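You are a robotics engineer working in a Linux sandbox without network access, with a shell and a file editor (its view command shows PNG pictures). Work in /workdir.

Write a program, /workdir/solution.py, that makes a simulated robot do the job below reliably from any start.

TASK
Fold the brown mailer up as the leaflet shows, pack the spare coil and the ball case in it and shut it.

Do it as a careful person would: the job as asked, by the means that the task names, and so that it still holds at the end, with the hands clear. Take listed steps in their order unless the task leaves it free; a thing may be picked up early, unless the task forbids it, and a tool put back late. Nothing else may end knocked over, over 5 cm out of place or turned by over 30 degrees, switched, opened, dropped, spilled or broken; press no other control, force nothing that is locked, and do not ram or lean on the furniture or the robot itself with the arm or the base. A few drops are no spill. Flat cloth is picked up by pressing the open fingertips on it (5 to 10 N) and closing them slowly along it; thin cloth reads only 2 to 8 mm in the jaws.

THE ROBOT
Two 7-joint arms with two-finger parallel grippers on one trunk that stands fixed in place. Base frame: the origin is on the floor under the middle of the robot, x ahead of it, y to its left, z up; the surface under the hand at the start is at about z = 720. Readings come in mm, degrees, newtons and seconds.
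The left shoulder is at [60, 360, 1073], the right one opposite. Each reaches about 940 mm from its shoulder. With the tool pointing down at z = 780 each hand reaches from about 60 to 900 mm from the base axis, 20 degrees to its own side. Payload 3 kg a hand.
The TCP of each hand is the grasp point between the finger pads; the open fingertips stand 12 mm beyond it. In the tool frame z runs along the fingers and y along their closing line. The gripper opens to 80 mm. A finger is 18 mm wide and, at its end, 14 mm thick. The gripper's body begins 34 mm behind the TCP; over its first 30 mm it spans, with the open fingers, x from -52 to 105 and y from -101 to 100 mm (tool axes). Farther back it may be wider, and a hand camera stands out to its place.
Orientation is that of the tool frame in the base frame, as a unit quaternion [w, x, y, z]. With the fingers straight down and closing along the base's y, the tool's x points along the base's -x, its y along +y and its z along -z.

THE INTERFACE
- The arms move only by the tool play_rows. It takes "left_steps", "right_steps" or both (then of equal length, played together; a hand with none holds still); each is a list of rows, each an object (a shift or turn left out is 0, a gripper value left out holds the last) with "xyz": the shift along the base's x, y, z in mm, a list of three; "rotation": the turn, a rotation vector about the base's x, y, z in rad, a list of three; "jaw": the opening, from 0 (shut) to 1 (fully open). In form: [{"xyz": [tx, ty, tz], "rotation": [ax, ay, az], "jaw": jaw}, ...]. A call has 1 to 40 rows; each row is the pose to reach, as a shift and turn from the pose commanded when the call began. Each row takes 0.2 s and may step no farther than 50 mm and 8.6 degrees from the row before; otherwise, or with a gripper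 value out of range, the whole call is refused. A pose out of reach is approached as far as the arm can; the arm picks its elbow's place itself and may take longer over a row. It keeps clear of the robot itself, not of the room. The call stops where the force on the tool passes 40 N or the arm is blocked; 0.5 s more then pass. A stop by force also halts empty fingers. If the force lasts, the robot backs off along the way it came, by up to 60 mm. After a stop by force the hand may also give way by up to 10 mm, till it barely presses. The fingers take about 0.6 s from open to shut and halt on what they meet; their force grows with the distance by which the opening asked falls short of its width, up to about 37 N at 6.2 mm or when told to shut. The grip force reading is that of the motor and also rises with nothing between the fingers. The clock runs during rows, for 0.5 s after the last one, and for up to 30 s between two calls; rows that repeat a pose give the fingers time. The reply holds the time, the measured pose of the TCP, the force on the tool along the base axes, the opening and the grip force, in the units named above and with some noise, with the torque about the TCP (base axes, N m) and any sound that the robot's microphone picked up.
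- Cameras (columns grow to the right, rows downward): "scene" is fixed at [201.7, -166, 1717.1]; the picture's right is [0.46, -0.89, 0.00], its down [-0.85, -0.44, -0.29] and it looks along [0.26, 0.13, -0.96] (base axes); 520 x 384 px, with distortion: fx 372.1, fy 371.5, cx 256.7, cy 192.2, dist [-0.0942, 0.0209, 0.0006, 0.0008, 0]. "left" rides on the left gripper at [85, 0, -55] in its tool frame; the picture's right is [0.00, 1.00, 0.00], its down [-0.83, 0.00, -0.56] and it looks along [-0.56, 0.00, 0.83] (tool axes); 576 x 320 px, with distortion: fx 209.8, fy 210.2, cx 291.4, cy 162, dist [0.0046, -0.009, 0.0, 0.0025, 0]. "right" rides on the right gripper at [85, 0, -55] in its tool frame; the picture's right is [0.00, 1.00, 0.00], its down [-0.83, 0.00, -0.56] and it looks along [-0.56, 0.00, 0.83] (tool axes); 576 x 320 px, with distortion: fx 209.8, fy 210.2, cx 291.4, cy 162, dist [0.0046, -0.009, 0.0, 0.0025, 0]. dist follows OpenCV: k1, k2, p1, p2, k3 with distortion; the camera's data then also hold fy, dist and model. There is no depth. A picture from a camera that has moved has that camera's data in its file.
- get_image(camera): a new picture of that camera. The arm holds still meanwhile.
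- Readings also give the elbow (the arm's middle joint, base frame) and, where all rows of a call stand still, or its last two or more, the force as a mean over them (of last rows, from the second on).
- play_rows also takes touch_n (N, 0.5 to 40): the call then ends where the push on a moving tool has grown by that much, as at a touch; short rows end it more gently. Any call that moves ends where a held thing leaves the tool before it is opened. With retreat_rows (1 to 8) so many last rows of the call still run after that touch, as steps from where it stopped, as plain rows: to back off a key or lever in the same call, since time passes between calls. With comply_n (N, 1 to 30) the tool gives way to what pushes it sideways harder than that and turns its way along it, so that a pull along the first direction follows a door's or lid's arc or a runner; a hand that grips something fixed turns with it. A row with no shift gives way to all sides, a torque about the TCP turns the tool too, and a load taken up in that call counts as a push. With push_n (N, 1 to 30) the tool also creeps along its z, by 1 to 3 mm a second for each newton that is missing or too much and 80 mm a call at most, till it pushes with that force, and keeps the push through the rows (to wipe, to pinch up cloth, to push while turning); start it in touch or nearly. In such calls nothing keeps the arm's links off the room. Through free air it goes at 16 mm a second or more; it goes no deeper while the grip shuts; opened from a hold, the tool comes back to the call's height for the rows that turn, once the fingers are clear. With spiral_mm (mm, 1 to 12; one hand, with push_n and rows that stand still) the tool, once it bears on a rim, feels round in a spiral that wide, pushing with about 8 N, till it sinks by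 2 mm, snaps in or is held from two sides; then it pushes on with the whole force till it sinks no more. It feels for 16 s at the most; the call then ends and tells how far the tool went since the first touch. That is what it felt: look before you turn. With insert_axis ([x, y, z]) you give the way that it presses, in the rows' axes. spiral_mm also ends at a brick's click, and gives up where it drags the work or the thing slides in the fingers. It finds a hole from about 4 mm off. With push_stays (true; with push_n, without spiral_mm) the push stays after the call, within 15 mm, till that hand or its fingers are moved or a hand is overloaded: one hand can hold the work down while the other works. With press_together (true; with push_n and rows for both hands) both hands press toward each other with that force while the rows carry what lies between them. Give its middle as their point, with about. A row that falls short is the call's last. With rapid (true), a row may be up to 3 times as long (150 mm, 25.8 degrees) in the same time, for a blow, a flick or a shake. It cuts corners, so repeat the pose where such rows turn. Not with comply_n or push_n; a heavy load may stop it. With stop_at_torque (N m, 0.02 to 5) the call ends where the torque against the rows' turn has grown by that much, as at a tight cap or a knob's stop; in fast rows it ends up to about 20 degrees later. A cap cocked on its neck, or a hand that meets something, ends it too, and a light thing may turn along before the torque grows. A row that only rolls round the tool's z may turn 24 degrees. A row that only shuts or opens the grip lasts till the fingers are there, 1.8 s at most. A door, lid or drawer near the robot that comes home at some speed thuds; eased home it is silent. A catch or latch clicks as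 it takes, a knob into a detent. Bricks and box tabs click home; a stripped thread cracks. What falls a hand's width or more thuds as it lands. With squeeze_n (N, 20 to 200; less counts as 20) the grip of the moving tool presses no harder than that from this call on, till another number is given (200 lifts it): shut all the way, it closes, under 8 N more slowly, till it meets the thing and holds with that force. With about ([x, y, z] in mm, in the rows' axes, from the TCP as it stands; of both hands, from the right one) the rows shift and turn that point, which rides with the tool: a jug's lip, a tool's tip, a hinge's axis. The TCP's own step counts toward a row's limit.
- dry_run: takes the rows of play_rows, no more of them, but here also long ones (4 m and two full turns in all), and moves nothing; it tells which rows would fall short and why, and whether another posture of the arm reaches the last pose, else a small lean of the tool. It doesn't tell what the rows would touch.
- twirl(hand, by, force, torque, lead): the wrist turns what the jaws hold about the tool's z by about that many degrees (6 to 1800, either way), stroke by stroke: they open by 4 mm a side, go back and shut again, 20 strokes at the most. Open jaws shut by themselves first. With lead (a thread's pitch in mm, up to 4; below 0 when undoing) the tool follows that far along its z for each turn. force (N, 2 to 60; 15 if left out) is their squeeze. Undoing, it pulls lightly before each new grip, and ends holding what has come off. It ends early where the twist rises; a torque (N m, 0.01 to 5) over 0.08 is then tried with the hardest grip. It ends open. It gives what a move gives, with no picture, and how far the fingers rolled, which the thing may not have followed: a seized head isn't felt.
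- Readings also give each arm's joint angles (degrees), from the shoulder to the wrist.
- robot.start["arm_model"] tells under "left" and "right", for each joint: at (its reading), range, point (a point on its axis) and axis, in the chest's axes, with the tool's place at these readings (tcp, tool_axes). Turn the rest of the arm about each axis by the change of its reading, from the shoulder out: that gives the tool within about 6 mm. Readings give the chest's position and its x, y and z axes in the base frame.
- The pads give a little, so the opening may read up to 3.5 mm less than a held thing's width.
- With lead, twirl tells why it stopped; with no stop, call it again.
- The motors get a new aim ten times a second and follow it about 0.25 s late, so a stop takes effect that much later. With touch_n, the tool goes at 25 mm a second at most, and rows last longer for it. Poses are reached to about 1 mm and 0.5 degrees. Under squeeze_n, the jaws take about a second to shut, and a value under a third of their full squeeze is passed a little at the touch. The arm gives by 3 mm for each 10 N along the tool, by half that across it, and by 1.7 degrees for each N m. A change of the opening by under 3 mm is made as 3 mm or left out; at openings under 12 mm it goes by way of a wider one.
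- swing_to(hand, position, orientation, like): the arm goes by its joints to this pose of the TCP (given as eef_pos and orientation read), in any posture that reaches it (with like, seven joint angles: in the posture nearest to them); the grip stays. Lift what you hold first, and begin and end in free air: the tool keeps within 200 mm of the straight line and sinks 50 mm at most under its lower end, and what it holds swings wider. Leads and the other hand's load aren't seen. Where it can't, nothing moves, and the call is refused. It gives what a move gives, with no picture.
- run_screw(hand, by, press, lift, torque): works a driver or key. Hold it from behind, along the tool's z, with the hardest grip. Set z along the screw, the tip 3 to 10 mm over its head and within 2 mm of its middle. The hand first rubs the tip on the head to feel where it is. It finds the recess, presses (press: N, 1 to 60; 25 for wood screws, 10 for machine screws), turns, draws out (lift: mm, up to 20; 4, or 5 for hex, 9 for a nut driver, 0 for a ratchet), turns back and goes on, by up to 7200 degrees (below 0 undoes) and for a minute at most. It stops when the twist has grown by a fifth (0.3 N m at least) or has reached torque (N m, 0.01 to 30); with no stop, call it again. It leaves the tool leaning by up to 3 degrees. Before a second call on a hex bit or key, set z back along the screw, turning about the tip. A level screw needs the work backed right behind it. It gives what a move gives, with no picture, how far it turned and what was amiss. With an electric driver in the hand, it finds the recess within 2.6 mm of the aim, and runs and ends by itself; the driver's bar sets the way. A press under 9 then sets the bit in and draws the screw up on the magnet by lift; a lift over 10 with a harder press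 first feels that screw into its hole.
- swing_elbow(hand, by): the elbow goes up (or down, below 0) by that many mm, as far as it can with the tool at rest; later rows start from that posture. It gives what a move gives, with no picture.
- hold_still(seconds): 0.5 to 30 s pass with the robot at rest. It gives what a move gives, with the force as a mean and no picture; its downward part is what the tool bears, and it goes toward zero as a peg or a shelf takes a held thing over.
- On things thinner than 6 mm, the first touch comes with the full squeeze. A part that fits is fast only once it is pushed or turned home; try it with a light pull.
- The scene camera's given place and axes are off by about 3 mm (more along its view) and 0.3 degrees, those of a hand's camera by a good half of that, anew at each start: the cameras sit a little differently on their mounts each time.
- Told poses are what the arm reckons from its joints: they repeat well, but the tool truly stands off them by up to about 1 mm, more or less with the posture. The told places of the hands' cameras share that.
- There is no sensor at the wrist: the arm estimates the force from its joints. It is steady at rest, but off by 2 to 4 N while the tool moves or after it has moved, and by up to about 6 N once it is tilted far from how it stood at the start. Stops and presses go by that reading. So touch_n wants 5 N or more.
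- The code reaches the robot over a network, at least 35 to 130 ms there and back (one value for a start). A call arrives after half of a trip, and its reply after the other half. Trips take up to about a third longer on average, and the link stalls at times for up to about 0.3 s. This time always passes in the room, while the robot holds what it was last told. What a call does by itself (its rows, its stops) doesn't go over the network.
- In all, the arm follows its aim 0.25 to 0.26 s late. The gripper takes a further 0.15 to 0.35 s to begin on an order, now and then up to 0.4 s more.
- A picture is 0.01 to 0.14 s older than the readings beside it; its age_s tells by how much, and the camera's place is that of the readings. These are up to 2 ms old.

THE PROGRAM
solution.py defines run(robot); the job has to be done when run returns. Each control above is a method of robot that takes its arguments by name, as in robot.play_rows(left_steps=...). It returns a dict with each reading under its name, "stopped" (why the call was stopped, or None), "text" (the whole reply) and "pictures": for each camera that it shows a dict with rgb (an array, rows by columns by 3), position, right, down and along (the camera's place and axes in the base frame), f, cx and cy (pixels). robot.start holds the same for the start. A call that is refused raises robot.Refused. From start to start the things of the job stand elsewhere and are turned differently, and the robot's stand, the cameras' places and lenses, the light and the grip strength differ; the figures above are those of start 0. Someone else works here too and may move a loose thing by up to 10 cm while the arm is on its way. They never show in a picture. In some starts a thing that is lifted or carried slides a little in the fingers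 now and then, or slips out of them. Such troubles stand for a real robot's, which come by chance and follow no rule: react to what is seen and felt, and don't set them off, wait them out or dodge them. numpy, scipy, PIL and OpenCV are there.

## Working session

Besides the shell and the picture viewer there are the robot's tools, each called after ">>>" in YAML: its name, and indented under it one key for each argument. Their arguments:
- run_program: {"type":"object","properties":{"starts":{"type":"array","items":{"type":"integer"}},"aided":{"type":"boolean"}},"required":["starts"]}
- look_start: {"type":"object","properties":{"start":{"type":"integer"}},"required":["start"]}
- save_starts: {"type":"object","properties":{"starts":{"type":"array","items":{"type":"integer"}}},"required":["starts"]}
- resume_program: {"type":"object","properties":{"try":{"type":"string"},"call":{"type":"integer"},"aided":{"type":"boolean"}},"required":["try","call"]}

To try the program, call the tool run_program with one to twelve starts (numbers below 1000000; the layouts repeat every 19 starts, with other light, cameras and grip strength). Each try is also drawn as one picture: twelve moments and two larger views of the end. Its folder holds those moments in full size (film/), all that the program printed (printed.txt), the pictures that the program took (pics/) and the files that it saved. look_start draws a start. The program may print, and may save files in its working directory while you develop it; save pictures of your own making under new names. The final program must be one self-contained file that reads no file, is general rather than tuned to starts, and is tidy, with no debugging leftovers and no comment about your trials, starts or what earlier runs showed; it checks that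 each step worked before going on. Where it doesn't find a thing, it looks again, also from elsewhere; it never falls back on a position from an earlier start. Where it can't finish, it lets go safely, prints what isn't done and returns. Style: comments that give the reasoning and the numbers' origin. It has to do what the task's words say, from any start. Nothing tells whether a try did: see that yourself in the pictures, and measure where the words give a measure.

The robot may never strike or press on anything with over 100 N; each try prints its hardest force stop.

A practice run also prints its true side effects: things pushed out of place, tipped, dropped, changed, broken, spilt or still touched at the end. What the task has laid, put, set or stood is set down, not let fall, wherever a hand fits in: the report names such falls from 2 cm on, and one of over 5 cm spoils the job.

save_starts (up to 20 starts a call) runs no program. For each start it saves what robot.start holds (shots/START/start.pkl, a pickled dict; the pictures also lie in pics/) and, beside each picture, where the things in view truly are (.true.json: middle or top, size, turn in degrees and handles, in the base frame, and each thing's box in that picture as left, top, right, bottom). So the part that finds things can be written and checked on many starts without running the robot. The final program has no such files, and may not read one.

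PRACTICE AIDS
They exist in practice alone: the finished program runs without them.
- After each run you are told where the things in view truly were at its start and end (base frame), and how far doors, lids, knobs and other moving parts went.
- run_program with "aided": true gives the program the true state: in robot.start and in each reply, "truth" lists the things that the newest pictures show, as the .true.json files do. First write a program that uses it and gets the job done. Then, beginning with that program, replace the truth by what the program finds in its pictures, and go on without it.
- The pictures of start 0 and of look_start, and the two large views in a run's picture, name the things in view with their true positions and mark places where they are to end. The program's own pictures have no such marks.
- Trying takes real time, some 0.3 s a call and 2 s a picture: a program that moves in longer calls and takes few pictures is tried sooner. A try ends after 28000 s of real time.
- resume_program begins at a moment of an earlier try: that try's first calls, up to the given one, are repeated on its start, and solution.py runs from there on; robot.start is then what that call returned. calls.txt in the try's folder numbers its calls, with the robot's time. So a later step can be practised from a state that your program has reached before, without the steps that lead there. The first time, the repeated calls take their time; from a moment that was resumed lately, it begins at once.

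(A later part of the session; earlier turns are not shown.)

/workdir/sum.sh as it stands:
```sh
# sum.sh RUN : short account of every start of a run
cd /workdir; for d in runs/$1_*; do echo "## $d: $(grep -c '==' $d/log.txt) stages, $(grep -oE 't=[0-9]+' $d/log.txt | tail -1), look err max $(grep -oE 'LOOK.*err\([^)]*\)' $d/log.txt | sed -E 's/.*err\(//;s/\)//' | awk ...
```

```bash
cd /workdir; sh sum.sh 072 | tail -80; wc -l dev/src/*.py
```

```text
## runs/072_start19: 6 stages, t=879, look err max 7.7 4.1 3.4, looks 18, presses 40
   ! 247 ['stopped in row 4 (left hand): the held thing left the tool; the commanded pose is now the measured one']
   ! 256 ['heard: click, click']
   ! 351 ['heard: click, click']
TROUBLE it did not work in 3 tries
465 t=879 trouble: box(-5 -1 3) z2 tilt1  || l(-51 50 192) e(1 1 3) F(1 1 8) w3 | 
462 t=879 LOOK 0.90 (465 9 -94) err(-4.6 -0.6 2.6) bw=80/89 l=15/2 row=58/? rwt=54/89 riw=75/90
## runs/072_start22: 11 stages, t=951, look err max 5.5 2.3 0.6, looks 25, presses 17
   ! 36 ['stopped in row 7 (right hand): the force on the tool passed its limit at 40 N']
   ! 92 ['stopped in row 5 (left hand): the force on the tool passed its limit at 40 N']
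   ! 256 ['heard: click, click']
388 PACKED case 0.49 [26.3  0.1 12.   0. ]
409 PACKED coil 0.71 [-23.6  -4.8  12.    0. ]
506 t=951 LOOK 1.02 (482 11 -90) err(-3.8 0.1 -0.1) l=90/92 tf=90/88
## runs/072_start25: 11 stages, t=912, look err max 4.5 1.5 0.8, looks 26, presses 6
   ! 48 ['stopped in row 10 (right hand): the force on the tool passed its limit at 40 N']
   ! 262 ['stopped in row 4 (left hand): the held thing left the tool; the commanded pose is now the measured one']
   ! 277 ['heard: click, click']
350 t=661 trouble: the case could not be made out from close by: box(-1 -1 0)  || r(354 69 142) e(0 0 0) F(0 -2 0) w80 | 
359 PACKED case 0.05 [336.7  55.6   9.    0. ]
387 PACKED case 0.84 [27.8  0.5 12.   0. ]
408 PACKED coil 0.70 [-24.2  -2.7  12.    0. ]
505 t=912 LOOK 1.00 (536 18 -92) err(-1.7 -0.8 0.6) l=86/92 tf=90/88
## runs/072_start26: 11 stages, t=859, look err max 1.7 1.6 0.5, looks 24, presses 4
   ! 248 ['stopped in row 4 (left hand): the held thing left the tool; the commanded pose is now the measured one']
   ! 302 ['heard: click, click']
339 PACKED case 0.53 [27.5  0.4 12.   0. ]
360 PACKED coil 0.70 [-23.3  -1.2  12.    0. ]
457 t=859 LOOK 0.96 (499 21 -92) err(0.8 1.6 -0.3) l=90/92 tf=90/88
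## runs/072_start32: 5 stages, t=540, look err max 26.1 20.6 6.1, looks 14, presses 0
12 t=14 trouble: the case is not between the fingers: box(2 2 0)  || r(115 250 18) e(0 0 0) F(0 0 1) w0 | 
   ! 124 ['stopped in row 3 (left hand): the force on the tool passed its limit at 40 N']
   ! 277 ['stopped in row 40 (left hand): the force on the tool passed its limit at 42 N']
   ! 279 ['stopped in row 4 (left hand): the force on the tool passed its limit at 44 N']
   ! 281 ['stopped in row 5 (left hand): the force on the tool passed its limit at 45 N']
282 t=532 trouble: stopped in row 5 (left hand): the force on the tool passed its limit at 45 N (the readings are from after the stop); the commanded pose is now the measured one: box(18 -44 -1) z4 tilt2 bw=66 
TROUBLE the mailer does not look as it should
290 t=540 trouble: box(19 -44 0) z3 tilt2 lfe=80 liw=62 || r(53 39 190) e(-1 0 1) F(1 0 4) w3 | 
287 t=540 LOOK 0.57 (519 29 -98) err(26.0 -20.6 6.1) bw=91/68 l=1/18 lw=4/-4 low=90/? lwt=85/? liw=95/62
## runs/072_start36: 5 stages, t=747, look err max 4.7 3.9 1, looks 14, presses 36
   ! 94 ['stopped in row 6 (left hand): the force on the tool passed its limit at 40 N']
   ! 247 ['stopped in row 4 (left hand): the held thing left the tool; the commanded pose is now the measured one']
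TROUBLE it did not work in 3 tries
400 t=747 trouble: box(-1 -2 -1)  || r(50 50 191) e(0 0 2) F(0 0 6) w2 | 
397 t=747 LOOK 0.78 (448 22 -91) err(-1.3 -2.3 -0.5) low=73/? lwt=70/89 liw=90/90
  227 dev/src/10_motion.py
  202 dev/src/20_vision.py
   56 dev/src/30_survey.py
  245 dev/src/40_look.py
  233 dev/src/50_job.py
  123 dev/src/60_shut.py
  167 dev/src/70_flow.py
 1253 total
```

```bash
cd /workdir; cat dev/src/50_job.py
```

```text
    def hold_down(self, hand, xy, away, lean, opening=50, height=110):
        """Press the card to the table with both fingertips, about 23 N, leaning away from the other hand."""
        pose = Pose(xy, CARD + HALF_FINGER * np.sin(np.radians(lean)), away, lean * heading(away), jaw=opening).on_tip()
        self.arms.travel({hand: pose.but(z=pose.z + 8)}, self.box, height)
        self.go(hand, pose.but(z=pose.z - 22 * self.arms.give(hand)), step=2)

    def flap_finger(self, hinge, out, floor):
        def finger(reach, z, lean=0):
            """Where the hand is when the inner corner of its fingertip is at this place."""
            reach, z = vec(reach, z + floor - TIP) + HALF_FINGER * heading(-lean)
            return Pose(hinge + reach * heading(out), z, out, lean * heading(out)).on_tip()
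        return finger

    def pick_edge(self, hand, hinge, out, length, rise=45, load=15.5, deeper=0.0):
        """Lift the free edge of a flap that lies flat, by the friction of a shut finger, and get below it."""
        holder = OTHER[hand]
        hold = self.arms.at(holder, self.box)
        finger = self.flap_finger(hinge, out, TIP)
        self.arms.travel({hand: finger(length + 8, 5).but(jaw=0)}, self.box)
        self.go(hand, finger(length + 8, -1.5), step=0.8)
        floor = max(self.arms.measured(hand).z, TIP + 0.2)
        finger = self.flap_finger(hinge, out, floor)
        self.go(hand, finger(length + 8, 2), finger(length + 5, 0.7), step=3)
        reach, lag, give = length + 2, 0, self.arms.give(hand)
        load, deeper = (load + 1.5 * self.retries) * give, (deeper + 2 * self.retries) * self.arms.give(holder)
        while lag < load:
            reach -= np.clip(load + 0.8 - lag, 1.2, 4)
            if reach < length - 20:
                raise Trouble("the flap's edge is not where it was seen")
            counter = hold.but(xy=hold.xy + 3 * heading(out), z=hold.z - deeper) if lag > 1.3 else hold
            self.arms.move({hand: [finger(reach, 0.7)], holder: [counter]}, self.box, step=1)
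            lag = self.arms.lag(hand, self.box)[:2] @ heading(out)
        finger = self.flap_finger(hinge + (reach + lag - length) * heading(out), out, floor)
        self.note("loaded %.1f" % (reach + lag - length))
        self.go(hand, *(finger(*((length - 1 - 16 * give) * heading(a) + (0, 2))) for a in np.linspace(0, rise, 12)))
        self.arms.wait(5)
        self.note("lift")
        lifted = np.linalg.norm(self.arms.lag(hand)) > 6 * give
        self.go(hand, finger(*((length - 5) * heading(rise * 0.7))), finger(*((length - 2) * heading(rise / 2))), step=4)
        self.arms.move({hand: [finger(*((length + 7) * heading(rise / 2)))], holder: [hold]}, self.box, step=3)
        if not lifted:
            raise Trouble("the flap slipped off the finger")
        return finger

    def get_under(self, hand, crease, hinge, out, length, **options):
        """Bring a finger before the flap's edge, and the edge off the table unless it is already."""
        if self.mailer.get(crease, 0) < 15:
            return self.pick_edge(hand, hinge, out, length, **options)
        finger = self.flap_finger(hinge, out, TIP)
        self.arms.travel({hand: finger(length + 12, 10).but(jaw=0)}, self.box)
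        return finger

    def push_over(self, hand, finger, length, angle, seconds, lean):
        def behind(degrees):
            tilt = min(lean, 4 + degrees / 3)
            if degrees + tilt < 85:
                return finger(*((length - 4) * heading(degrees) - 8 * heading(90 - tilt)), tilt)
            radius = np.interp(degrees, (90, angle), (length - 11, length - 18))
            return finger(*(radius * heading(degrees) + CARD / 2 * heading(degrees - 90) + (0, CARD / 2)), tilt)

        self.go(hand, finger(length + 7, 5, 10), finger(length - 5, 5, 10), step=4)
        self.go(hand, *map(behind, np.linspace(24, angle, 14)), step=7)
        self.arms.wait(seconds)
        self.note("over")
        self.go(hand, behind(100), behind(80), finger(length / 2 + 5, length - 8, 15), step=8)
        self.go(hand, finger(length / 2 + 15, length + 10))

    def loosen_side(self, side):
        hand, out = SIDE_HAND[side], 90 - side * 90
        self.hold_down(OTHER[hand], (-side * 35, 0), out + 180, 12)
        self.pick_edge(hand, vec(side * (HALF_BASE_X + WALL + WALL_TOP / 2), 0), out, INNER_WALL + WALL_TOP / 2 + 2, 55)
        self.retire()

    def front_wall(self):
        self.arms.swing("right", self.box.pose(Pose((40, -130), 130, -90)))
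        self.hold_down("left", (20, 88), 105, 22)
        finger = self.get_under("right", "front wall", vec(26, -HALF_BASE_Y), -90, WALL, load=12, deeper=7)
        self.go("right", finger(WALL + 12, 15, 10))
        self.hold_down("left", (10, 30), 105, 28, height=35)
        self.push_over("right", finger, WALL, 157, 11, 22)
        self.mailer.update({hand + " front ear": -22 for hand in SIDE})
        self.note("front wall")
        self.retire()

    def back_ear(self, side):
        hand = SIDE_HAND[side]
        self.hold_down(OTHER[hand], (-side * 42, 78), 90 + side * 90, 21)
        finger = self.get_under(hand, hand + " back ear", vec(side * EAR_HINGE, 78), 90 - side * 90, EAR)
        self.push_over(hand, finger, EAR, 146, 10, 24)
        self.note("back ear")
        self.retire()

    def front_ear(self, side):
        hand = SIDE_HAND[side]

        def pinch(degrees):
            along = 90 - side * (90 - degrees)
            return Pose(vec(side * EAR_HINGE, -HALF_BASE_Y) + 36 * heading(along), 40, along)

        self.hold_down(OTHER[hand], (-side * 140, 25), 90 + side * 90, 15)
        self.arms.travel({hand: pinch(15).but(xy=pinch(0).xy - (0, 5), jaw=60)}, self.box)
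        self.go(hand, pinch(15))
        self.arms.grip(hand, 0, squeeze_n=20)
        self.go(hand, *(pinch(a) for a in np.linspace(15, 140, 18)))
        self.arms.wait(9)
        self.note("over")
        self.go(hand, *(pinch(a) for a in np.linspace(140, 84, 8)))
        self.arms.grip(hand, 25)
        self.go(hand, pinch(84).but(z=110))
        self.note("front ear")
        self.retire()

    def on_back_wall(self, x, along, off, degrees):
        """A point that rides on the back wall and the lid: so far from the wall's crease and off its inner face."""
        y, z = vec(HALF_BASE_Y, CARD / 2) + turned((along, off), degrees)
        return (x, y), z

    def lid_grip(self, hand, degrees, along=194, back=0, x=48, lean=38):
        side = SIDE[hand]
        xy, z = self.on_back_wall(side * x, along, 0, degrees)
        rotation = Rotation.from_euler("x", degrees - back - 90, degrees=True) * Pose(xy, z, 90 - side * 90, (side * lean, 0)).rotation()
        return Pose.of(xy, z, rotation)

    def shift_box(self, hand):
        """With the lid off the table the box needs less room, so the hand draws it to where the arms work best."""
        goal = Frame((min(max(525, self.edge + 110), self.foot - 200), 20), self.work_place().yaw)
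        self.arms.move({hand: [self.arms.at(hand, self.box)]}, goal, step=6)
        self.mailer.update(x=goal.xy[0], y=goal.xy[1], yaw=goal.yaw)

    def back_wall(self):
        def crank(degrees, off=30):
            return Pose(*self.on_back_wall(-EAR_HINGE - 2, 36, off, degrees), 90, (0, 33 - degrees))

        start = self.mailer.get("back wall", 0)
        self.arms.travel({"left": crank(start, 70).but(jaw=40)}, self.box)
        self.go("left", crank(start), step=15)
        self.arms.grip("left", 0, squeeze_n=200)
        self.go("left", *map(crank, np.linspace(start, 60, 21)))
        self.note("cranked")
        self.shift_box("left")
        self.note("shifted")
        grip = self.lid_grip("right", 56, 192)
        self.arms.travel({"right": grip.backed(40).but(jaw=80)}, self.box, height=200)
        self.go("right", grip, step=15)
        self.arms.grip("right", 0, squeeze_n=200)
        self.lid_hand = "right"
        self.mailer.update(dict.fromkeys(("lid", "tuck flap", "left wing", "right wing"), 0))
        self.note("lid pinched")
        self.go("left", *map(crank, np.linspace(60, 52, 5)))
        self.arms.grip("left", 30)
        self.go("left", crank(52).but(xy=(-95, 20), z=95), Pose((-200, -15), 130, -135))
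        self.go("right", grip.but(z=grip.z - 8), step=2)
        self.note("let go")
        self.retire("left")

    def stand_back_wall(self):
        self.hold_down("left", (-135, 0), 180, 25)
        self.note("held")
        for a in (66, 76, 86):
            self.go("right", *(self.lid_grip("right", b, 194, 2) for b in np.linspace(a - 6, a, 8)), step=4)
        self.go("right", self.lid_grip("right", 94, 193, 4), step=2)
        self.go("right", self.lid_grip("right", 94, 188, 4), step=1)
        self.retire("left")
        self.note("alone")

    def straddle(self, side, out, z, lean, opening):
        """The outer pad's tip is out from the side wall's crease and z above the table."""
        q, z = vec(out, z) + opening / 2 * heading(180 - lean)
        return Pose((side * (HALF_BASE_X + q), -15), z, -90, (side * lean, 0), jaw=opening).on_tip()

    def raise_side(self, side):
        hand, root = SIDE_HAND[side], WALL + WALL_TOP / 2

        def scoop(degrees, below, opening):
            reach, z = (INNER_WALL + 2) * heading(degrees)
            return self.straddle(side, root + reach + (degrees > 60) * below / np.tan(np.radians(degrees)) * -1, z - below, (90 - degrees) / 6, opening)

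        def pinch(outer, inner):
            reach, z = WALL * heading(outer) + WALL_TOP * heading((outer + inner) / 2) + 40 * heading(inner)
            return Pose((side * (HALF_BASE_X + reach), -15), z, -90, (side * (90 - inner), 0))

        self.arms.travel({hand: self.straddle(side, root + INNER_WALL + 14, 8, 12, 70)}, self.box)
        self.go(hand, *(scoop(*a) for a in ((20, 12, 70), (35, 12, 60), (50, 13, 50), (65, 17, 40), (80, 24, 28), (90, 29, 16))), step=6)
        self.arms.move({hand: [pinch(0, 90).but(jaw=0)]}, self.box, squeeze_n=200)
        self.arms.wait(0.5)
        self.go(hand, *(pinch(a, 90 + a / 4) for a in np.linspace(5, 88, 17)), step=6)
        self.arms.wait(6)
        self.note("raised")
        self.go(hand, *(pinch(a, 90 + a / 4) for a in np.linspace(80, 45, 5)), step=10)
        self.arms.grip(hand, 50)
        now = self.arms.at(hand, self.box)
        self.go(hand, now.but(z=now.z + 45), self.straddle(side, 115, 115, 33, 45))
        self.note("side")

    def roll_side(self, side):
        hand = SIDE_HAND[side]
        path = ((115, 60, 33, 45), (50, 46, 33, 45), (1.4, 46, 33, 45), (1.4, 44, 16, 42), (1.4, 42, 0, 36), (1.4, 32, 0, 30), (1.4, 26, 0, 24))
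        self.go(hand, *(self.straddle(side, *a) for a in path), step=6, turn=4, yielding=True)
        astride = self.straddle(side, 1.4, 26, 0, 9.4)
        self.go(hand, astride.but(jaw=8), step=2, yielding=True)
        self.arms.wait(0.5)
        self.note("narrow")
        astride, clicks = astride.but(jaw=None), self.arms.clicks
        for _ in range(12):
            self.go(hand, astride.but(z=self.arms.measured(hand).z - 11), step=0.8, yielding=True)
            self.arms.wait(3)
            self.note("press")
            if self.arms.clicks >= clicks + 2:
                break
        self.arms.wait(5)
        self.go(hand, astride.but(z=self.arms.measured(hand).z), step=3, yielding=True)
        self.arms.grip(hand, 30)
        self.go(hand, astride.but(z=90), Pose((side * 200, -15), 110, -90))
        self.retire(hand)
        self.note("rolled")

    def take_lid(self, hand, x=48, along=192, lean=38):
        grip = self.lid_grip(hand, 90, along, x=x, lean=lean)
        self.arms.travel({hand: grip.backed(45).but(jaw=70)}, self.box, height=230)
        self.go(hand, grip, step=15)
        self.arms.grip(hand, 0, squeeze_n=200)
        self.lid_hand = hand
        self.go(hand, grip.but(z=grip.z - 5), step=1)
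        self.note("lid taken")

    def drop_lid(self):
        hand, self.lid_hand = self.lid_hand, None
        now = self.arms.measured(hand, self.box)
        self.go(hand, now, step=2)
        self.arms.grip(hand, 50)
        self.go(hand, now.backed(50), step=15)
        self.retire(hand)
```

```bash
cd /workdir; cat dev/src/70_flow.py
```

```text
    def attempts(self, count=3):
        """Count the tries of a step, and give up after the last."""
        for self.retries in range(count):
            yield
        raise Trouble("it did not work in %d tries" % count)

    def dare(self, action, *arguments):
        """Carry out a move. If it goes wrong, get the hands clear, so that a look can tell what came of it."""
        try:
            action(*arguments)
            return True
        except Trouble as trouble:
            print("Trouble: %s." % trouble)
            self.note("trouble: %s" % trouble)
            self.back_off()
            return False

    def fold(self, crease, least, angles, action, *arguments):
        """Repeat the action till the crease is seen to rest at the least angle or more. angles: where it may come to rest."""
        for _ in self.attempts():
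            self.dare(action, *arguments)
            self.look([{crease: angle} for angle in angles])
            if self.mailer[crease] >= least:
                return

    def lay_out(self):
        self.survey()
        for _ in self.attempts(8):
            blocking = [name for name in ITEMS if self.in_the_way(name)]
            try:
                if blocking:
                    self.set_aside(blocking[0], self.take(blocking[0]))
                elif not self.placed():
                    self.slide_blank()
                self.retire()
                self.look()
            except Trouble as trouble:
                print("Trouble: %s." % trouble)
                self.note("trouble: %s" % trouble)
                self.back_off()
                self.survey()
                continue
            if self.placed() and not any(map(self.in_the_way, ITEMS)):
                self.laid_out = True
                return

    def loosen_sides(self):
        for hand, side in SIDE.items():
            self.fold(hand + " inner wall", 15, range(0, 50, 7), self.loosen_side, side)

    def raise_front(self):
        self.fold("front wall", 70, range(0, 101, 10), self.front_wall)

    def turn_ears_in(self):
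        for hand, side in SIDE.items():
            self.fold(hand + " back ear", 65, range(0, 101, 10), self.back_ear, side)
        for hand, side in SIDE.items():
            # Against the card behind it, a look tells only whether this ear still sticks out. So the stroke has to be whole too.
            crease = hand + " front ear"
            for _ in self.attempts():
                whole = self.dare(self.front_ear, side)
                self.look([{crease: 80}, {crease: -22}])
                if whole and self.mailer[crease] > 55:
                    break

    def raise_back(self):
        for _ in self.attempts():
            self.dare(self.back_wall)
            self.look([{"back wall": angle} for angle in range(0, 70, 5)])
            if self.lid_hand:
                self.dare(self.stand_back_wall)
                self.look([{"back wall": angle} for angle in range(0, 101, 5)])
                if self.mailer["back wall"] > 78:
                    return
                self.drop_lid()
                self.look([{"back wall": angle} for angle in range(0, 101, 5)])

    def hold_lid(self, hand, *grip):
        """Have this hand, or none, steady the box by its lid."""
        if self.lid_hand not in (None, hand):
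            self.drop_lid()
            self.look()
        if self.lid_hand != hand:
            self.take_lid(hand, *grip)
            self.look()

    def lock_side(self, hand):
        creases = [hand + name for name in (" outer wall", " wall top", " inner wall")]
        outcomes = [dict(zip(creases, angles)) for angles in
                    ((90, 85, 95), (70, 70, 90), (55, 55, 75), (50, 20, 60), (25, 10, 55), (0, 0, 55), (0, 0, 28))]

        def raise_and_roll():
            if self.mailer.get(creases[0], 0) < 20:
                self.raise_side(SIDE[hand])
            self.roll_side(SIDE[hand])

        self.hold_lid(OTHER[hand])
        clicks = self.arms.clicks
        for _ in self.attempts():
            self.dare(raise_and_roll)
            self.look(outcomes)
            if self.arms.clicks > clicks and self.mailer[creases[0]] > 80:
                return

    def put_in(self, name):
        self.hold_lid(None)
        for _ in self.attempts(4):
            self.dare(self.pack, name)
            self.retire()
            self.look()
            if self.is_packed(name):
                return
            self.find_again(name)

    def turn_wings_in(self):
        """A wing's angle shows only from the other side, so both are judged when both hands are free again."""
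        angles = (92, 75, 55, 30, 0)
        for _ in self.attempts():
            for hand, side in SIDE.items():
                if self.mailer[hand + " wing"] < 82:
                    self.hold_lid(OTHER[hand], 30, 198)
                    if self.dare(self.wing, side):
                        self.mailer[hand + " wing"] = angles[0]
            self.drop_lid()
            self.look([{"left wing": left, "right wing": right} for left in angles for right in angles])
            if min(self.mailer[hand + " wing"] for hand in SIDE) >= 82:
                return

    def shut_lid(self):
        self.fold("tuck flap", 30, range(0, 71, 10), self.bend_flap, "left")
        outcomes = [{"lid": 90, "tuck flap": 90}] + [{"lid": lid, "tuck flap": flap} for lid in range(0, 80, 15) for flap in (45, 65)]
        for _ in self.attempts():
            self.dare(self.shut, "left")
            self.arms.wait(5)
            self.look(outcomes)
            if self.mailer["lid"] > 78 and self.mailer["tuck flap"] > 78:
                return

    def steps(self):
        return [("lay the blank out between the arms", self.lay_out),
                ("loosen the side walls", self.loosen_sides),
                ("raise the front wall", self.raise_front),
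                ("turn the ears in", self.turn_ears_in),
                ("raise the back wall", self.raise_back),
                ("roll the left wall over and lock it", lambda: self.lock_side("left")),
                ("roll the right wall over and lock it", lambda: self.lock_side("right")),
                ("pack the ball case", lambda: self.put_in("case")),
                ("pack the spare coil", lambda: self.put_in("coil")),
                ("turn the lid's wings in", self.turn_wings_in),
                ("shut the lid and tuck its flap in", self.shut_lid)]


def run(robot):
    job = Job(robot)
    steps = job.steps()
    for number, (name, step) in enumerate(steps):
        try:
            step()
        except (Trouble, robot.Refused) as trouble:
            print("Could not %s: %s." % (name, trouble))
            print("Not done: %s." % "; ".join(name for name, _ in steps[number:]))
            job.lid_hand = None
            with suppress(Trouble, robot.Refused):
                job.back_off()
            return
    print("The mailer is folded, packed and shut.")
```

```bash
cd /workdir; cat dev/src/10_motion.py; cat dev/src/40_look.py
```

```text
import re
from collections import namedtuple
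from contextlib import suppress
from itertools import takewhile

import cv2
import numpy as np
from scipy.spatial.transform import Rotation

TABLE = 720.0
SHOULDER = {"left": np.array([60.0, 360.0]), "right": np.array([60.0, -360.0])}
SIDE = {"left": -1, "right": 1}
SIDE_HAND = {-1: "left", 1: "right"}
OTHER = {"left": "right", "right": "left"}
TIP = 12.0          # the fingertips stand this far beyond the TCP
HALF_FINGER = 9.0   # half a finger's width
FINGER = 14.0       # a finger's thickness
CARD = 2.8

HALF_BASE_X, HALF_BASE_Y = 88.3, 52.4
WALL = 61.0
LID = 102.0
TUCK = 55.0
EAR_HINGE, EAR = 85.0, 48.5
WALL_TOP = 6.6
INNER_WALL, HALF_INNER_WALL, TAB = 57.0, 48.5, 3.5
WING_HINGE = 77.0
EAR_OUTLINE = ((0, 2.6), (EAR, 2.6), (EAR, 41), (27, 58.4), (0, 58.4))
WING_OUTLINE = ((0, 3), (15, 6), (23, 10), (38, 25), (48, 42), (53, 60), (53, 77), (0, 97))
TUCK_OUTLINE = ((73, 0), (73, 39), (68, 50), (57, TUCK))
ITEM_HEIGHT = 18.0


def vec(*values):
    return np.array(values, float)


def heading(degrees):
    return vec(np.cos(np.radians(degrees)), np.sin(np.radians(degrees)))


def turned(v, degrees):
    c, s = heading(degrees)
    v = np.asarray(v, float)
    return np.stack([c * v[..., 0] - s * v[..., 1], s * v[..., 0] + c * v[..., 1]], -1)


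def wrap(degrees, middle=0.0):
    return (degrees - middle + 180) % 360 - 180 + middle


class Trouble(Exception):
    """A step did not go as planned."""


class Pose:
    def __init__(self, xy, z, camera, lean=(0, 0), jaw=None):
        self.xy, self.z, self.camera = np.array(xy, float), float(z), float(camera)
        self.lean, self.jaw = np.array(lean, float), jaw

    @classmethod
    def of(cls, xy, z, rotation):
        up = -rotation.apply([0, 0, 1])
        angle = np.degrees(np.arccos(np.clip(up[2], -1, 1)))
        lean = up[:2] * angle / max(np.hypot(*up[:2]), 1e-9)
        side = (cls(xy, z, 0, lean).rotation().inv() * rotation).apply([1, 0, 0])
        return cls(xy, z, -np.degrees(np.arctan2(side[1], side[0])), lean)

    def but(self, **changes):
        return Pose(**{**vars(self), **changes})

    def position(self):
        return vec(*self.xy, TABLE + self.z)

    def rotation(self):
        tilt = Rotation.from_rotvec(vec(-self.lean[1], self.lean[0], 0), degrees=True)
        return tilt * Rotation.from_euler("xz", [180, self.camera], degrees=True)

    def backed(self, distance):
        """The pose drawn back along the fingers."""
        back = -distance * self.rotation().apply([0, 0, 1])
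        return self.but(xy=self.xy + back[:2], z=self.z + back[2])

    def on_tip(self):
        """The pose that puts the fingertips, not the TCP, at this place."""
        return self.backed(TIP)

    def toward(self, other, part):
        return Pose(*(a + (b - a) * part for a, b in zip(
            (self.xy, self.z, self.camera, self.lean), (other.xy, other.z, other.camera, other.lean))), other.jaw)


class Frame:
    def __init__(self, xy=(0, 0), yaw=0.0):
        self.xy, self.yaw = np.array(xy, float), float(yaw)

    def point(self, xy):
        return self.xy + turned(xy, self.yaw)

    def local(self, xy):
        return turned(np.asarray(xy) - self.xy, -self.yaw)

    def pose(self, pose):
        return pose.but(xy=self.point(pose.xy), camera=pose.camera + self.yaw, lean=turned(pose.lean, self.yaw))

    def local_pose(self, pose):
        return pose.but(xy=self.local(pose.xy), camera=pose.camera - self.yaw, lean=turned(pose.lean, -self.yaw))


ROOM = Frame()


class Arms:
    def __init__(self, robot):
        self.robot, self.reading = robot, robot.start
        self.aim = {hand: self.measured(hand) for hand in SHOULDER}
        self.jaw = {hand: None for hand in SHOULDER}
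        self.clicks = 0

    def measured(self, hand, frame=ROOM):
        x, y, z = self.reading[hand + "_eef_pos"]
        rotation = Rotation.from_quat(np.roll(self.reading[hand + "_orientation"], -1))
        return frame.local_pose(self.in_range(hand, Pose.of((x, y), z - TABLE, rotation)))

    def width(self, hand):
        return self.reading[hand + "_gripper_width"]

    def at(self, hand, frame=ROOM):
        return frame.local_pose(self.aim[hand])

    def lag(self, hand, frame=ROOM):
        """How far the hand is held back from its aim, which is a finer gauge than the force reading."""
        return self.measured(hand, frame).position() - self.at(hand, frame).position()

    def give(self, hand):
        """Millimetres of lag for each newton. The joints are the springs, so it grows with the reach."""
        return np.linalg.norm(self.aim[hand].xy - SHOULDER[hand]) / 1250

    @staticmethod
    def mid_wrist(hand, xy):
        """The camera's bearing with the last joint in the middle of its range, which is 164 degrees either way."""
        dx, dy = xy - SHOULDER[hand]
        return np.degrees(np.arctan2(dy, dx)) - SIDE[hand] * 135

    def in_range(self, hand, pose):
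        return pose.but(camera=wrap(pose.camera, self.mid_wrist(hand, pose.xy)))

    def rows(self, paths, frame, step, turn):
        rows = {hand: [] for hand in paths}
        now = {hand: self.aim[hand] for hand in paths}
        for i in range(max(map(len, paths.values()))):
            goal = {hand: self.in_range(hand, frame.pose(path[min(i, len(path) - 1)])) for hand, path in paths.items()}
            count = 1
            for hand in paths:
                a, b = now[hand], goal[hand]
                angle = np.hypot(b.camera - a.camera, np.linalg.norm(b.lean - a.lean))
                count = max(count, np.linalg.norm(b.position() - a.position()) / step, angle / turn)
            count = int(np.ceil(count - 1e-6))
            for hand in paths:
                rows[hand] += [now[hand].toward(goal[hand], k / count) for k in range(1, count + 1)]
            now = goal
        return rows

    def row(self, hand, pose):
        start = self.aim[hand]
        row = {"xyz": (pose.position() - start.position()).tolist(),
               "rotation": (pose.rotation() * start.rotation().inv()).as_rotvec().tolist()}
        # An order to shut that is given again makes shut fingers open for a moment, so only changes are sent.
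        if pose.jaw not in (None, self.jaw[hand]):
            row["jaw"], self.jaw[hand] = pose.jaw / 80, pose.jaw
        return row

    def move(self, paths, frame=ROOM, step=40.0, turn=8.0, knocks=2, yielding=False, **options):
        rows = self.rows(paths, frame, step, turn)
        while any(rows.values()):
            steps = {hand + "_steps": [self.row(hand, pose) for pose in rows[hand][:40]] for hand in rows}
            self.reading = self.robot.play_rows(**steps, **options)
            self.clicks += self.reading["text"].count("click")
            stop = self.reading["stopped"]
            if not stop and "out of reach" not in self.reading["text"]:
                for hand in rows:
                    self.aim[hand], rows[hand] = rows[hand][:40][-1].but(jaw=None), rows[hand][40:]
                continue
            # After a stop the robot takes the measured poses of both hands as its aims.
            resting = {hand: [self.aim[hand]] for hand in SHOULDER if hand not in rows}
            self.aim = {hand: self.measured(hand) for hand in SHOULDER}
            row = re.search(r"row (\d+).*(passed its limit%s)" % ("|left the tool" * yielding), stop or "")
            if not row or not knocks:
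                raise Trouble(stop or "a hand could not reach its place")
            # A fingertip that chatters on something hard trips the limit too, so go on from just before the stop.
            knocks -= 1
            if resting:
                self.move(resting, step=2, knocks=0)
            done = max(int(row.group(1)) - 2, 0)
            self.jaw.update(dict.fromkeys(rows))
            rows = self.rows({hand: rows[hand][done:] for hand in rows}, ROOM, step, turn)

    def swing(self, hand, pose):
        """Go to a pose by the joints, ending with the elbow up. Rows alone let it drift aside, in the end into the wall."""
        pose = self.in_range(hand, pose.but(jaw=None))
        dx, dy = pose.xy - SHOULDER[hand]
        pitch = (330 - pose.z) / 7  # the upper arm and the wrist pitch by a degree for each 7 mm lower
        roll = -45 - SIDE[hand] * (pose.camera - self.mid_wrist(hand, pose.xy))
        upright = vec(SIDE[hand] * np.degrees(np.arctan2(dy, dx)), pitch - 10, 0, 137, 0, 57 - pitch, roll)
        self.reading = self.robot.swing_to(hand=hand, position=pose.position().tolist(), like=upright.tolist(),
                                           orientation=np.roll(pose.rotation().as_quat(), 1).tolist())
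        self.aim[hand] = self.measured(hand) if self.reading["stopped"] else pose

    def picture(self, hand):
        return self.robot.get_image(camera=hand)["pictures"][hand]

    def wait(self, seconds):
        self.reading = self.robot.hold_still(seconds=seconds)
        self.clicks += self.reading["text"].count("click")

    def travel(self, goals, frame=ROOM, height=110.0, **options):
        """Up, across and down again."""
        paths = {}
        for hand, goal in goals.items():
            now = self.at(hand, frame)
            paths[hand] = [now.but(z=max(now.z, height)), goal.but(z=max(goal.z, height)), goal]
        self.move(paths, frame, **options)

    def grip(self, hand, jaw, **options):
        self.move({hand: [self.aim[hand].but(jaw=jaw)]}, **options)
        return self.width(hand)



Item = namedtuple("Item", "shape turns widths x")
ITEMS = {"case": Item(case_shape, range(0, 180, 30), {0: 40, 90: 56, 180: 40, 270: 56}, 28),
         "coil": Item(coil_shape, [0], dict.fromkeys(range(0, 360, 30), 50), -24)}
LOOKOUTS = ((480, 230), (660, 330), (420, 330), (600, 170))
CAMERA_SHIFTS = [(hand, axis) for hand in SIDE for axis in "uv"]
PACK_LEAN = 6.0
PIVOT = (0, 45)
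NOOKS = [vec((side * x, y), (-side * (EAR_HINGE + EAR), -HALF_BASE_Y))
         for x, y in ((EAR_HINGE + EAR, HALF_BASE_Y), (73, 210)) for side in (-1, 1)]


class Job:
    def __init__(self, robot):
        self.arms = Arms(robot)
        self.mailer, self.items = None, {}
        self.plan = self.edge = self.foot = self.obstacles = None
        self.lid_hand = None
        self.laid_out, self.retries = False, 0

    @property
    def box(self):
        return frame_of(self.mailer)

    def go(self, hand, *poses, **options):
        self.arms.move({hand: list(poses)}, self.box, **options)

    def retire(self, *hands):
        """Up and back to the hand's own side, where it is out of the other's way and sees the whole mailer."""
        frame = self.box if self.laid_out else self.work_place()
        for hand in hands or SIDE:
            now, side = self.arms.at(hand, frame), SIDE[hand]
            # Nearer to the robot than 520 the elbows would lean back and out, the right one against the wall.
            lookout = Pose((side * 240, max(520 - frame.xy[0], -15)), 330, -90 + side * 75)
            if now.z < 300:
                path = [now.but(z=max(now.z, 130))]
                if self.mailer.get("back wall", 0) > 20:
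                    path.append(Pose((side * 240, -15), 160, -90 + side * 45))  # round the raised lid
                self.arms.move({hand: path}, frame)
            if np.linalg.norm(self.arms.at(hand, frame).position() - lookout.position()) > 30:
                self.arms.swing(hand, frame.pose(lookout))
        self.arms.move({hand: [self.arms.at(hand).but(jaw=80)] for hand in hands or SIDE})

    def back_off(self):
        """Let go of the card, draw the fingers out the way they point, and retire. A hand that holds the lid stays."""
        hands = [hand for hand in SIDE if hand != self.lid_hand]
        for hand in hands:
            now = self.arms.measured(hand)
            if now.z < 300:
                jaw = min(self.arms.width(hand) + 20, 80)
                self.arms.move({hand: [now.backed(3), now.backed(3).but(jaw=jaw), now.backed(45)]}, step=8, yielding=True)
        self.retire(*hands)

    def snapshot(self, hand):
        return self.arms.picture(hand), finger_shape(self.arms.measured(hand), self.arms.width(hand)), hand

    def plans(self):
        """Ever more views of the table, from one lookout after another."""
        snapshots = []
        for x, y in LOOKOUTS:
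            self.arms.travel({hand: Pose((x, -side * y), 330, -side * 90, (0, side * 15), jaw=80)
                              for hand, side in SIDE.items()}, height=330)
            snapshots += map(self.snapshot, SIDE)
            # The fingers hide a part of each picture, which takes a second lookout to fill in.
            if len(snapshots) > 2:
                self.edge = self.edge or Plan([View(*snapshot) for snapshot in snapshots]).front_edge()
                views = [View(*snapshot, self.edge) for snapshot in snapshots]
                yield Plan(views), views

    def survey(self):
        for plan, views in self.plans():
            mailer, score = plan.find("card", mailer_shape, range(0, 360, 5), self.edge)
            mailer, found = refine(views, "card", mailer_shape, mailer, {"x": 20, "y": 20, "yaw": 10})
            plan.add_ground(mailer_shape(mailer))
            items = {name: plan.find(name, item.shape, item.turns, self.edge) for name, item in ITEMS.items()}
            self.note("survey %.2f %.2f %s" % (score, found, [round(float(s), 2) for _, s in items.values()]), ())
            if found > 0.6 and all(score > 0.7 for _, score in items.values()):
                self.mailer, self.items = mailer, {name: state for name, (state, _) in items.items()}
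                self.plan, self.obstacles = plan, plan.obstacles(self.edge)
                self.foot = plan.X[self.obstacles & (np.abs(plan.Y) < 200)].min(initial=1200)
                return
        raise Trouble("the mailer, the coil and the case were not all found")

    def find_again(self, name):
        for plan, _ in self.plans():
            plan.add_ground(mailer_shape(self.mailer))
            state, score = plan.find(name, ITEMS[name].shape, ITEMS[name].turns, self.edge)
            if score > 0.7:
                self.items[name] = state
                return
        raise Trouble("the %s was not found" % name)

    def look(self, guesses=()):
        """Update the mailer's place and creases from the free hands' cameras. guesses: how it may have been folded."""
        views = [View(*self.snapshot(hand), self.edge) for hand in SIDE if hand != self.lid_hand]
        spread = {"x": 20, "y": 20, "yaw": 10, **{name: 3 for name in CREASES if name in self.mailer}}
        spread.update({name: 8 for guess in guesses for name in guess})
        if not self.laid_out:
            # Each camera sits askew by about a pixel. The flat blank, seen from both sides, shows by how much.
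            self.mailer.update(dict.fromkeys(CAMERA_SHIFTS, 0))
            spread.update(dict.fromkeys(CAMERA_SHIFTS, 1))
        for stride in (1, 5):
            state, found = refine(views, "card", mailer_shape, search(views, self.mailer, guesses, stride), spread)
            self.seen(views, guesses, state, found)
            if found > 0.6:
                self.mailer = state
                return
        raise Trouble("the mailer does not look as it should")

    def grasp_pose(self, hand, name):
        """Of the ways to take the thing, the one that keeps the hand off the obstacles, is narrow and needs little turning."""
        item, frame = ITEMS[name], frame_of(self.items[name])
        hand_outline = prism(((-54, -105), (40, -105), (112, -30), (112, 30), (40, 105), (-54, 105)), 0, 0)

        tall = self.obstacles | self.plan.drawn([solid for solid in mailer_shape(self.mailer) if solid[:, 2].max() > TABLE + 45])

        # An upright hand reaches 790 mm from its shoulder, and 4 mm farther for each degree that it leans back.
        home = SHOULDER[hand] - frame.xy
        back = home * np.clip((np.linalg.norm(home) - 760) / 4, 0, 30) / np.linalg.norm(home)

        def cost(bearing):
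            camera = frame.yaw + bearing
            footprint = self.plan.drawn(set_on_table([hand_outline], {**self.items[name], "yaw": camera}))
            turn = abs(wrap(camera - self.arms.mid_wrist(hand, frame.xy)))
            return 15 * (footprint * tall).sum() + 40 * abs(back @ heading(camera + 90)) + 10 * item.widths[bearing] + turn

        bearing = min(item.widths, key=cost)
        camera, width = frame.yaw + bearing, item.widths[bearing]
        lean = back @ heading(camera) if np.linalg.norm(back) > 3 else PACK_LEAN
        return self.at_table(frame.xy, camera, lean * heading(camera)).but(jaw=min(width + 30, 80)), width

    @staticmethod
    def at_table(xy, camera, lean):
        """The pose with the fingertips at this spot and their lowest edge 5 mm above the table."""
        return Pose(xy, 5 + HALF_FINGER * np.sin(np.radians(np.linalg.norm(lean))), camera, lean).on_tip()

    def take(self, name):
        """Look at the thing from close above, since it may have been moved, and grip it. Returns the hand."""
        item = ITEMS[name]
        for _ in range(4):
            hand = "left" if self.items[name]["y"] > self.box.xy[1] else "right"
            hover = self.grasp_pose(hand, name)[0].backed(125).but(jaw=80)
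            self.arms.travel({hand: hover}, height=250 if self.arms.at(hand).z > 250 else hover.z)
            view = View(*self.snapshot(hand), self.edge)
            plan = Plan([view])
            plan.add_ground(mailer_shape(self.mailer))
            state, score = plan.find(name, item.shape, item.turns, self.edge)
            state, found = max((refine([view], "thing", item.shape, {**state, "yaw": yaw}, {"x": 10, "y": 10, "yaw": 20})
                                for yaw in item.turns), key=lambda fit: fit[1])
            self.seen_item(name, view, state, score, found)
            if score < 0.6 or found < 0.4:
                self.find_again(name)
                continue
            self.items[name] = state
            grasp, width = self.grasp_pose(hand, name)
            if np.linalg.norm(grasp.backed(125).xy - hover.xy) < 25:
                self.arms.move({hand: [grasp.backed(125), grasp.backed(30)]})
                self.arms.move({hand: [grasp]}, step=10, knocks=0)
                held = self.arms.grip(hand, 0, squeeze_n=25)
                self.note("held %.1f" % held, ())
                if abs(held - width) > 5:
                    raise Trouble("the %s is not between the fingers" % name)
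                return hand
        raise Trouble("the %s could not be made out from close by" % name)

    def work_place(self):
        """Where the blank is folded: between the arms, with its lid away from the robot."""
        return Frame((min(max(520, self.edge + 122), self.foot - 295), 20), -92)

    def slide_path(self):
        """The blank's frames on its way to the work place: straight there, and then round about the pivot."""
        goal, start = self.work_place(), self.box
        turn = wrap(goal.yaw - start.yaw)
        turn += np.clip(turn, -2.5, 2.5)  # by so much the blank trails the fingers, which have some play in their nooks
        way = [(xy, start.yaw) for xy in np.linspace(start.point(PIVOT), goal.point(PIVOT), 8)]
        way += [(goal.point(PIVOT), start.yaw + part) for part in np.linspace(0, turn, 2 + int(abs(turn) / 8))[1:]]
        return [Frame(xy - turned(PIVOT, yaw), yaw) for xy, yaw in way]

    def room_to_spare(self):
        """For each cell of the plan, its distance from where the blank and the hands will be."""
        def state(frame):
            return {"x": frame.xy[0], "y": frame.xy[1], "yaw": frame.yaw}

        solids = [solid for frame in self.slide_path() for solid in mailer_shape(state(frame))]
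        hands = prism(((-265, -120), (265, -120), (265, 130), (190, 240), (-190, 240), (-265, 130)), 0, 0)
        return self.plan.distance(self.plan.drawn(solids + set_on_table([hands], state(self.work_place()))))

    def in_the_way(self, name):
        return self.plan.at(self.room_to_spare(), frame_of(self.items[name]).xy) < 45

    def set_aside(self, name, hand):
        """Carry the held thing to the nearest free spot beside the work place, and set it down."""
        plan, now = self.plan, self.arms.at(hand)
        free = (self.room_to_spare() > 65) & (plan.distance(self.obstacles) > 130) & (plan.X > self.edge + 80) & (plan.ground > 0.5)
        wish = self.work_place().point((SIDE[hand] * 340, 20))
        wish[0] -= 5 * min(now.lean[0] + PACK_LEAN, 0)  # a hand that leans back cannot come as near
        best = np.argmin(np.hypot(plan.X - wish[0], plan.Y - wish[1]) + 1000 * ~free)
        goal = vec(plan.X.flat[best], plan.Y.flat[best])
        down = self.at_table(goal, now.camera, now.lean)
        self.arms.move({hand: [now.but(z=now.z + 12), down.but(z=now.z + 12), down.but(z=down.z + 12)]}, step=20)
        self.arms.move({hand: [down]}, step=6)
        self.arms.grip(hand, 80)
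        self.items[name] = {**self.items[name], "x": goal[0], "y": goal[1]}
        self.arms.move({hand: [down.but(z=140)]})

    def placed(self):
        off = self.work_place().local(self.box.xy)
        return np.abs(off).max() < 12 and abs(wrap(self.box.yaw - self.work_place().yaw)) < 3.5

    def slide_blank(self):
        """One stroke toward the work place.

        A fingertip pressed on the card skids as readily as the card does on the table, so the blank is moved by its
        edges: the shut hands stand in two opposite nooks of its outline, just clear of the table.
        """
        def pegs(nooks, frame, gap=1.5, z=1.6):
            half = np.abs(turned(np.diag((HALF_FINGER, FINGER)), -frame.yaw)).sum(0)
            return {hand: Pose(frame.point(nook + np.sign(nook) * (half + gap)), z, 180, jaw=0).on_tip()
                    for hand, nook in zip(SIDE, nooks)}

        def stroke(nooks):
            """The path, for as long as the hands are within reach and do not cross."""
            def possible(frame):
                left, right = (pose.xy for pose in pegs(nooks, frame).values())
                reach = [np.linalg.norm(xy - SHOULDER[hand]) for hand, xy in zip(SIDE, (left, right))]
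                return (left - right)[1] > 140 and 300 < min(reach) and max(reach) < 760
            return list(takewhile(possible, self.slide_path()))

        nooks = max((pair[::order] for pair in NOOKS for order in (1, -1)), key=lambda nooks: len(stroke(nooks)))
        path = stroke(nooks)
        if not path:
            raise Trouble("the blank lies out of reach")

        def follow(*stands, **options):
            self.arms.move({hand: [stand[hand] for stand in stands] for hand in SIDE}, **options)

        self.arms.travel(pegs(nooks, path[0], 12, 12), height=60)
        follow(pegs(nooks, path[0], 12), step=4)
        if max(self.arms.lag(hand)[2] for hand in SIDE) > 1:
            raise Trouble("a hand came down on something")
        follow(*(pegs(nooks, frame) for frame in path), step=12)
        self.mailer.update(x=path[-1].xy[0], y=path[-1].xy[1], yaw=wrap(path[-1].yaw))
        self.note("slid")
        follow(pegs(nooks, path[-1], 8), pegs(nooks, path[-1], 8, 12), step=5)
```

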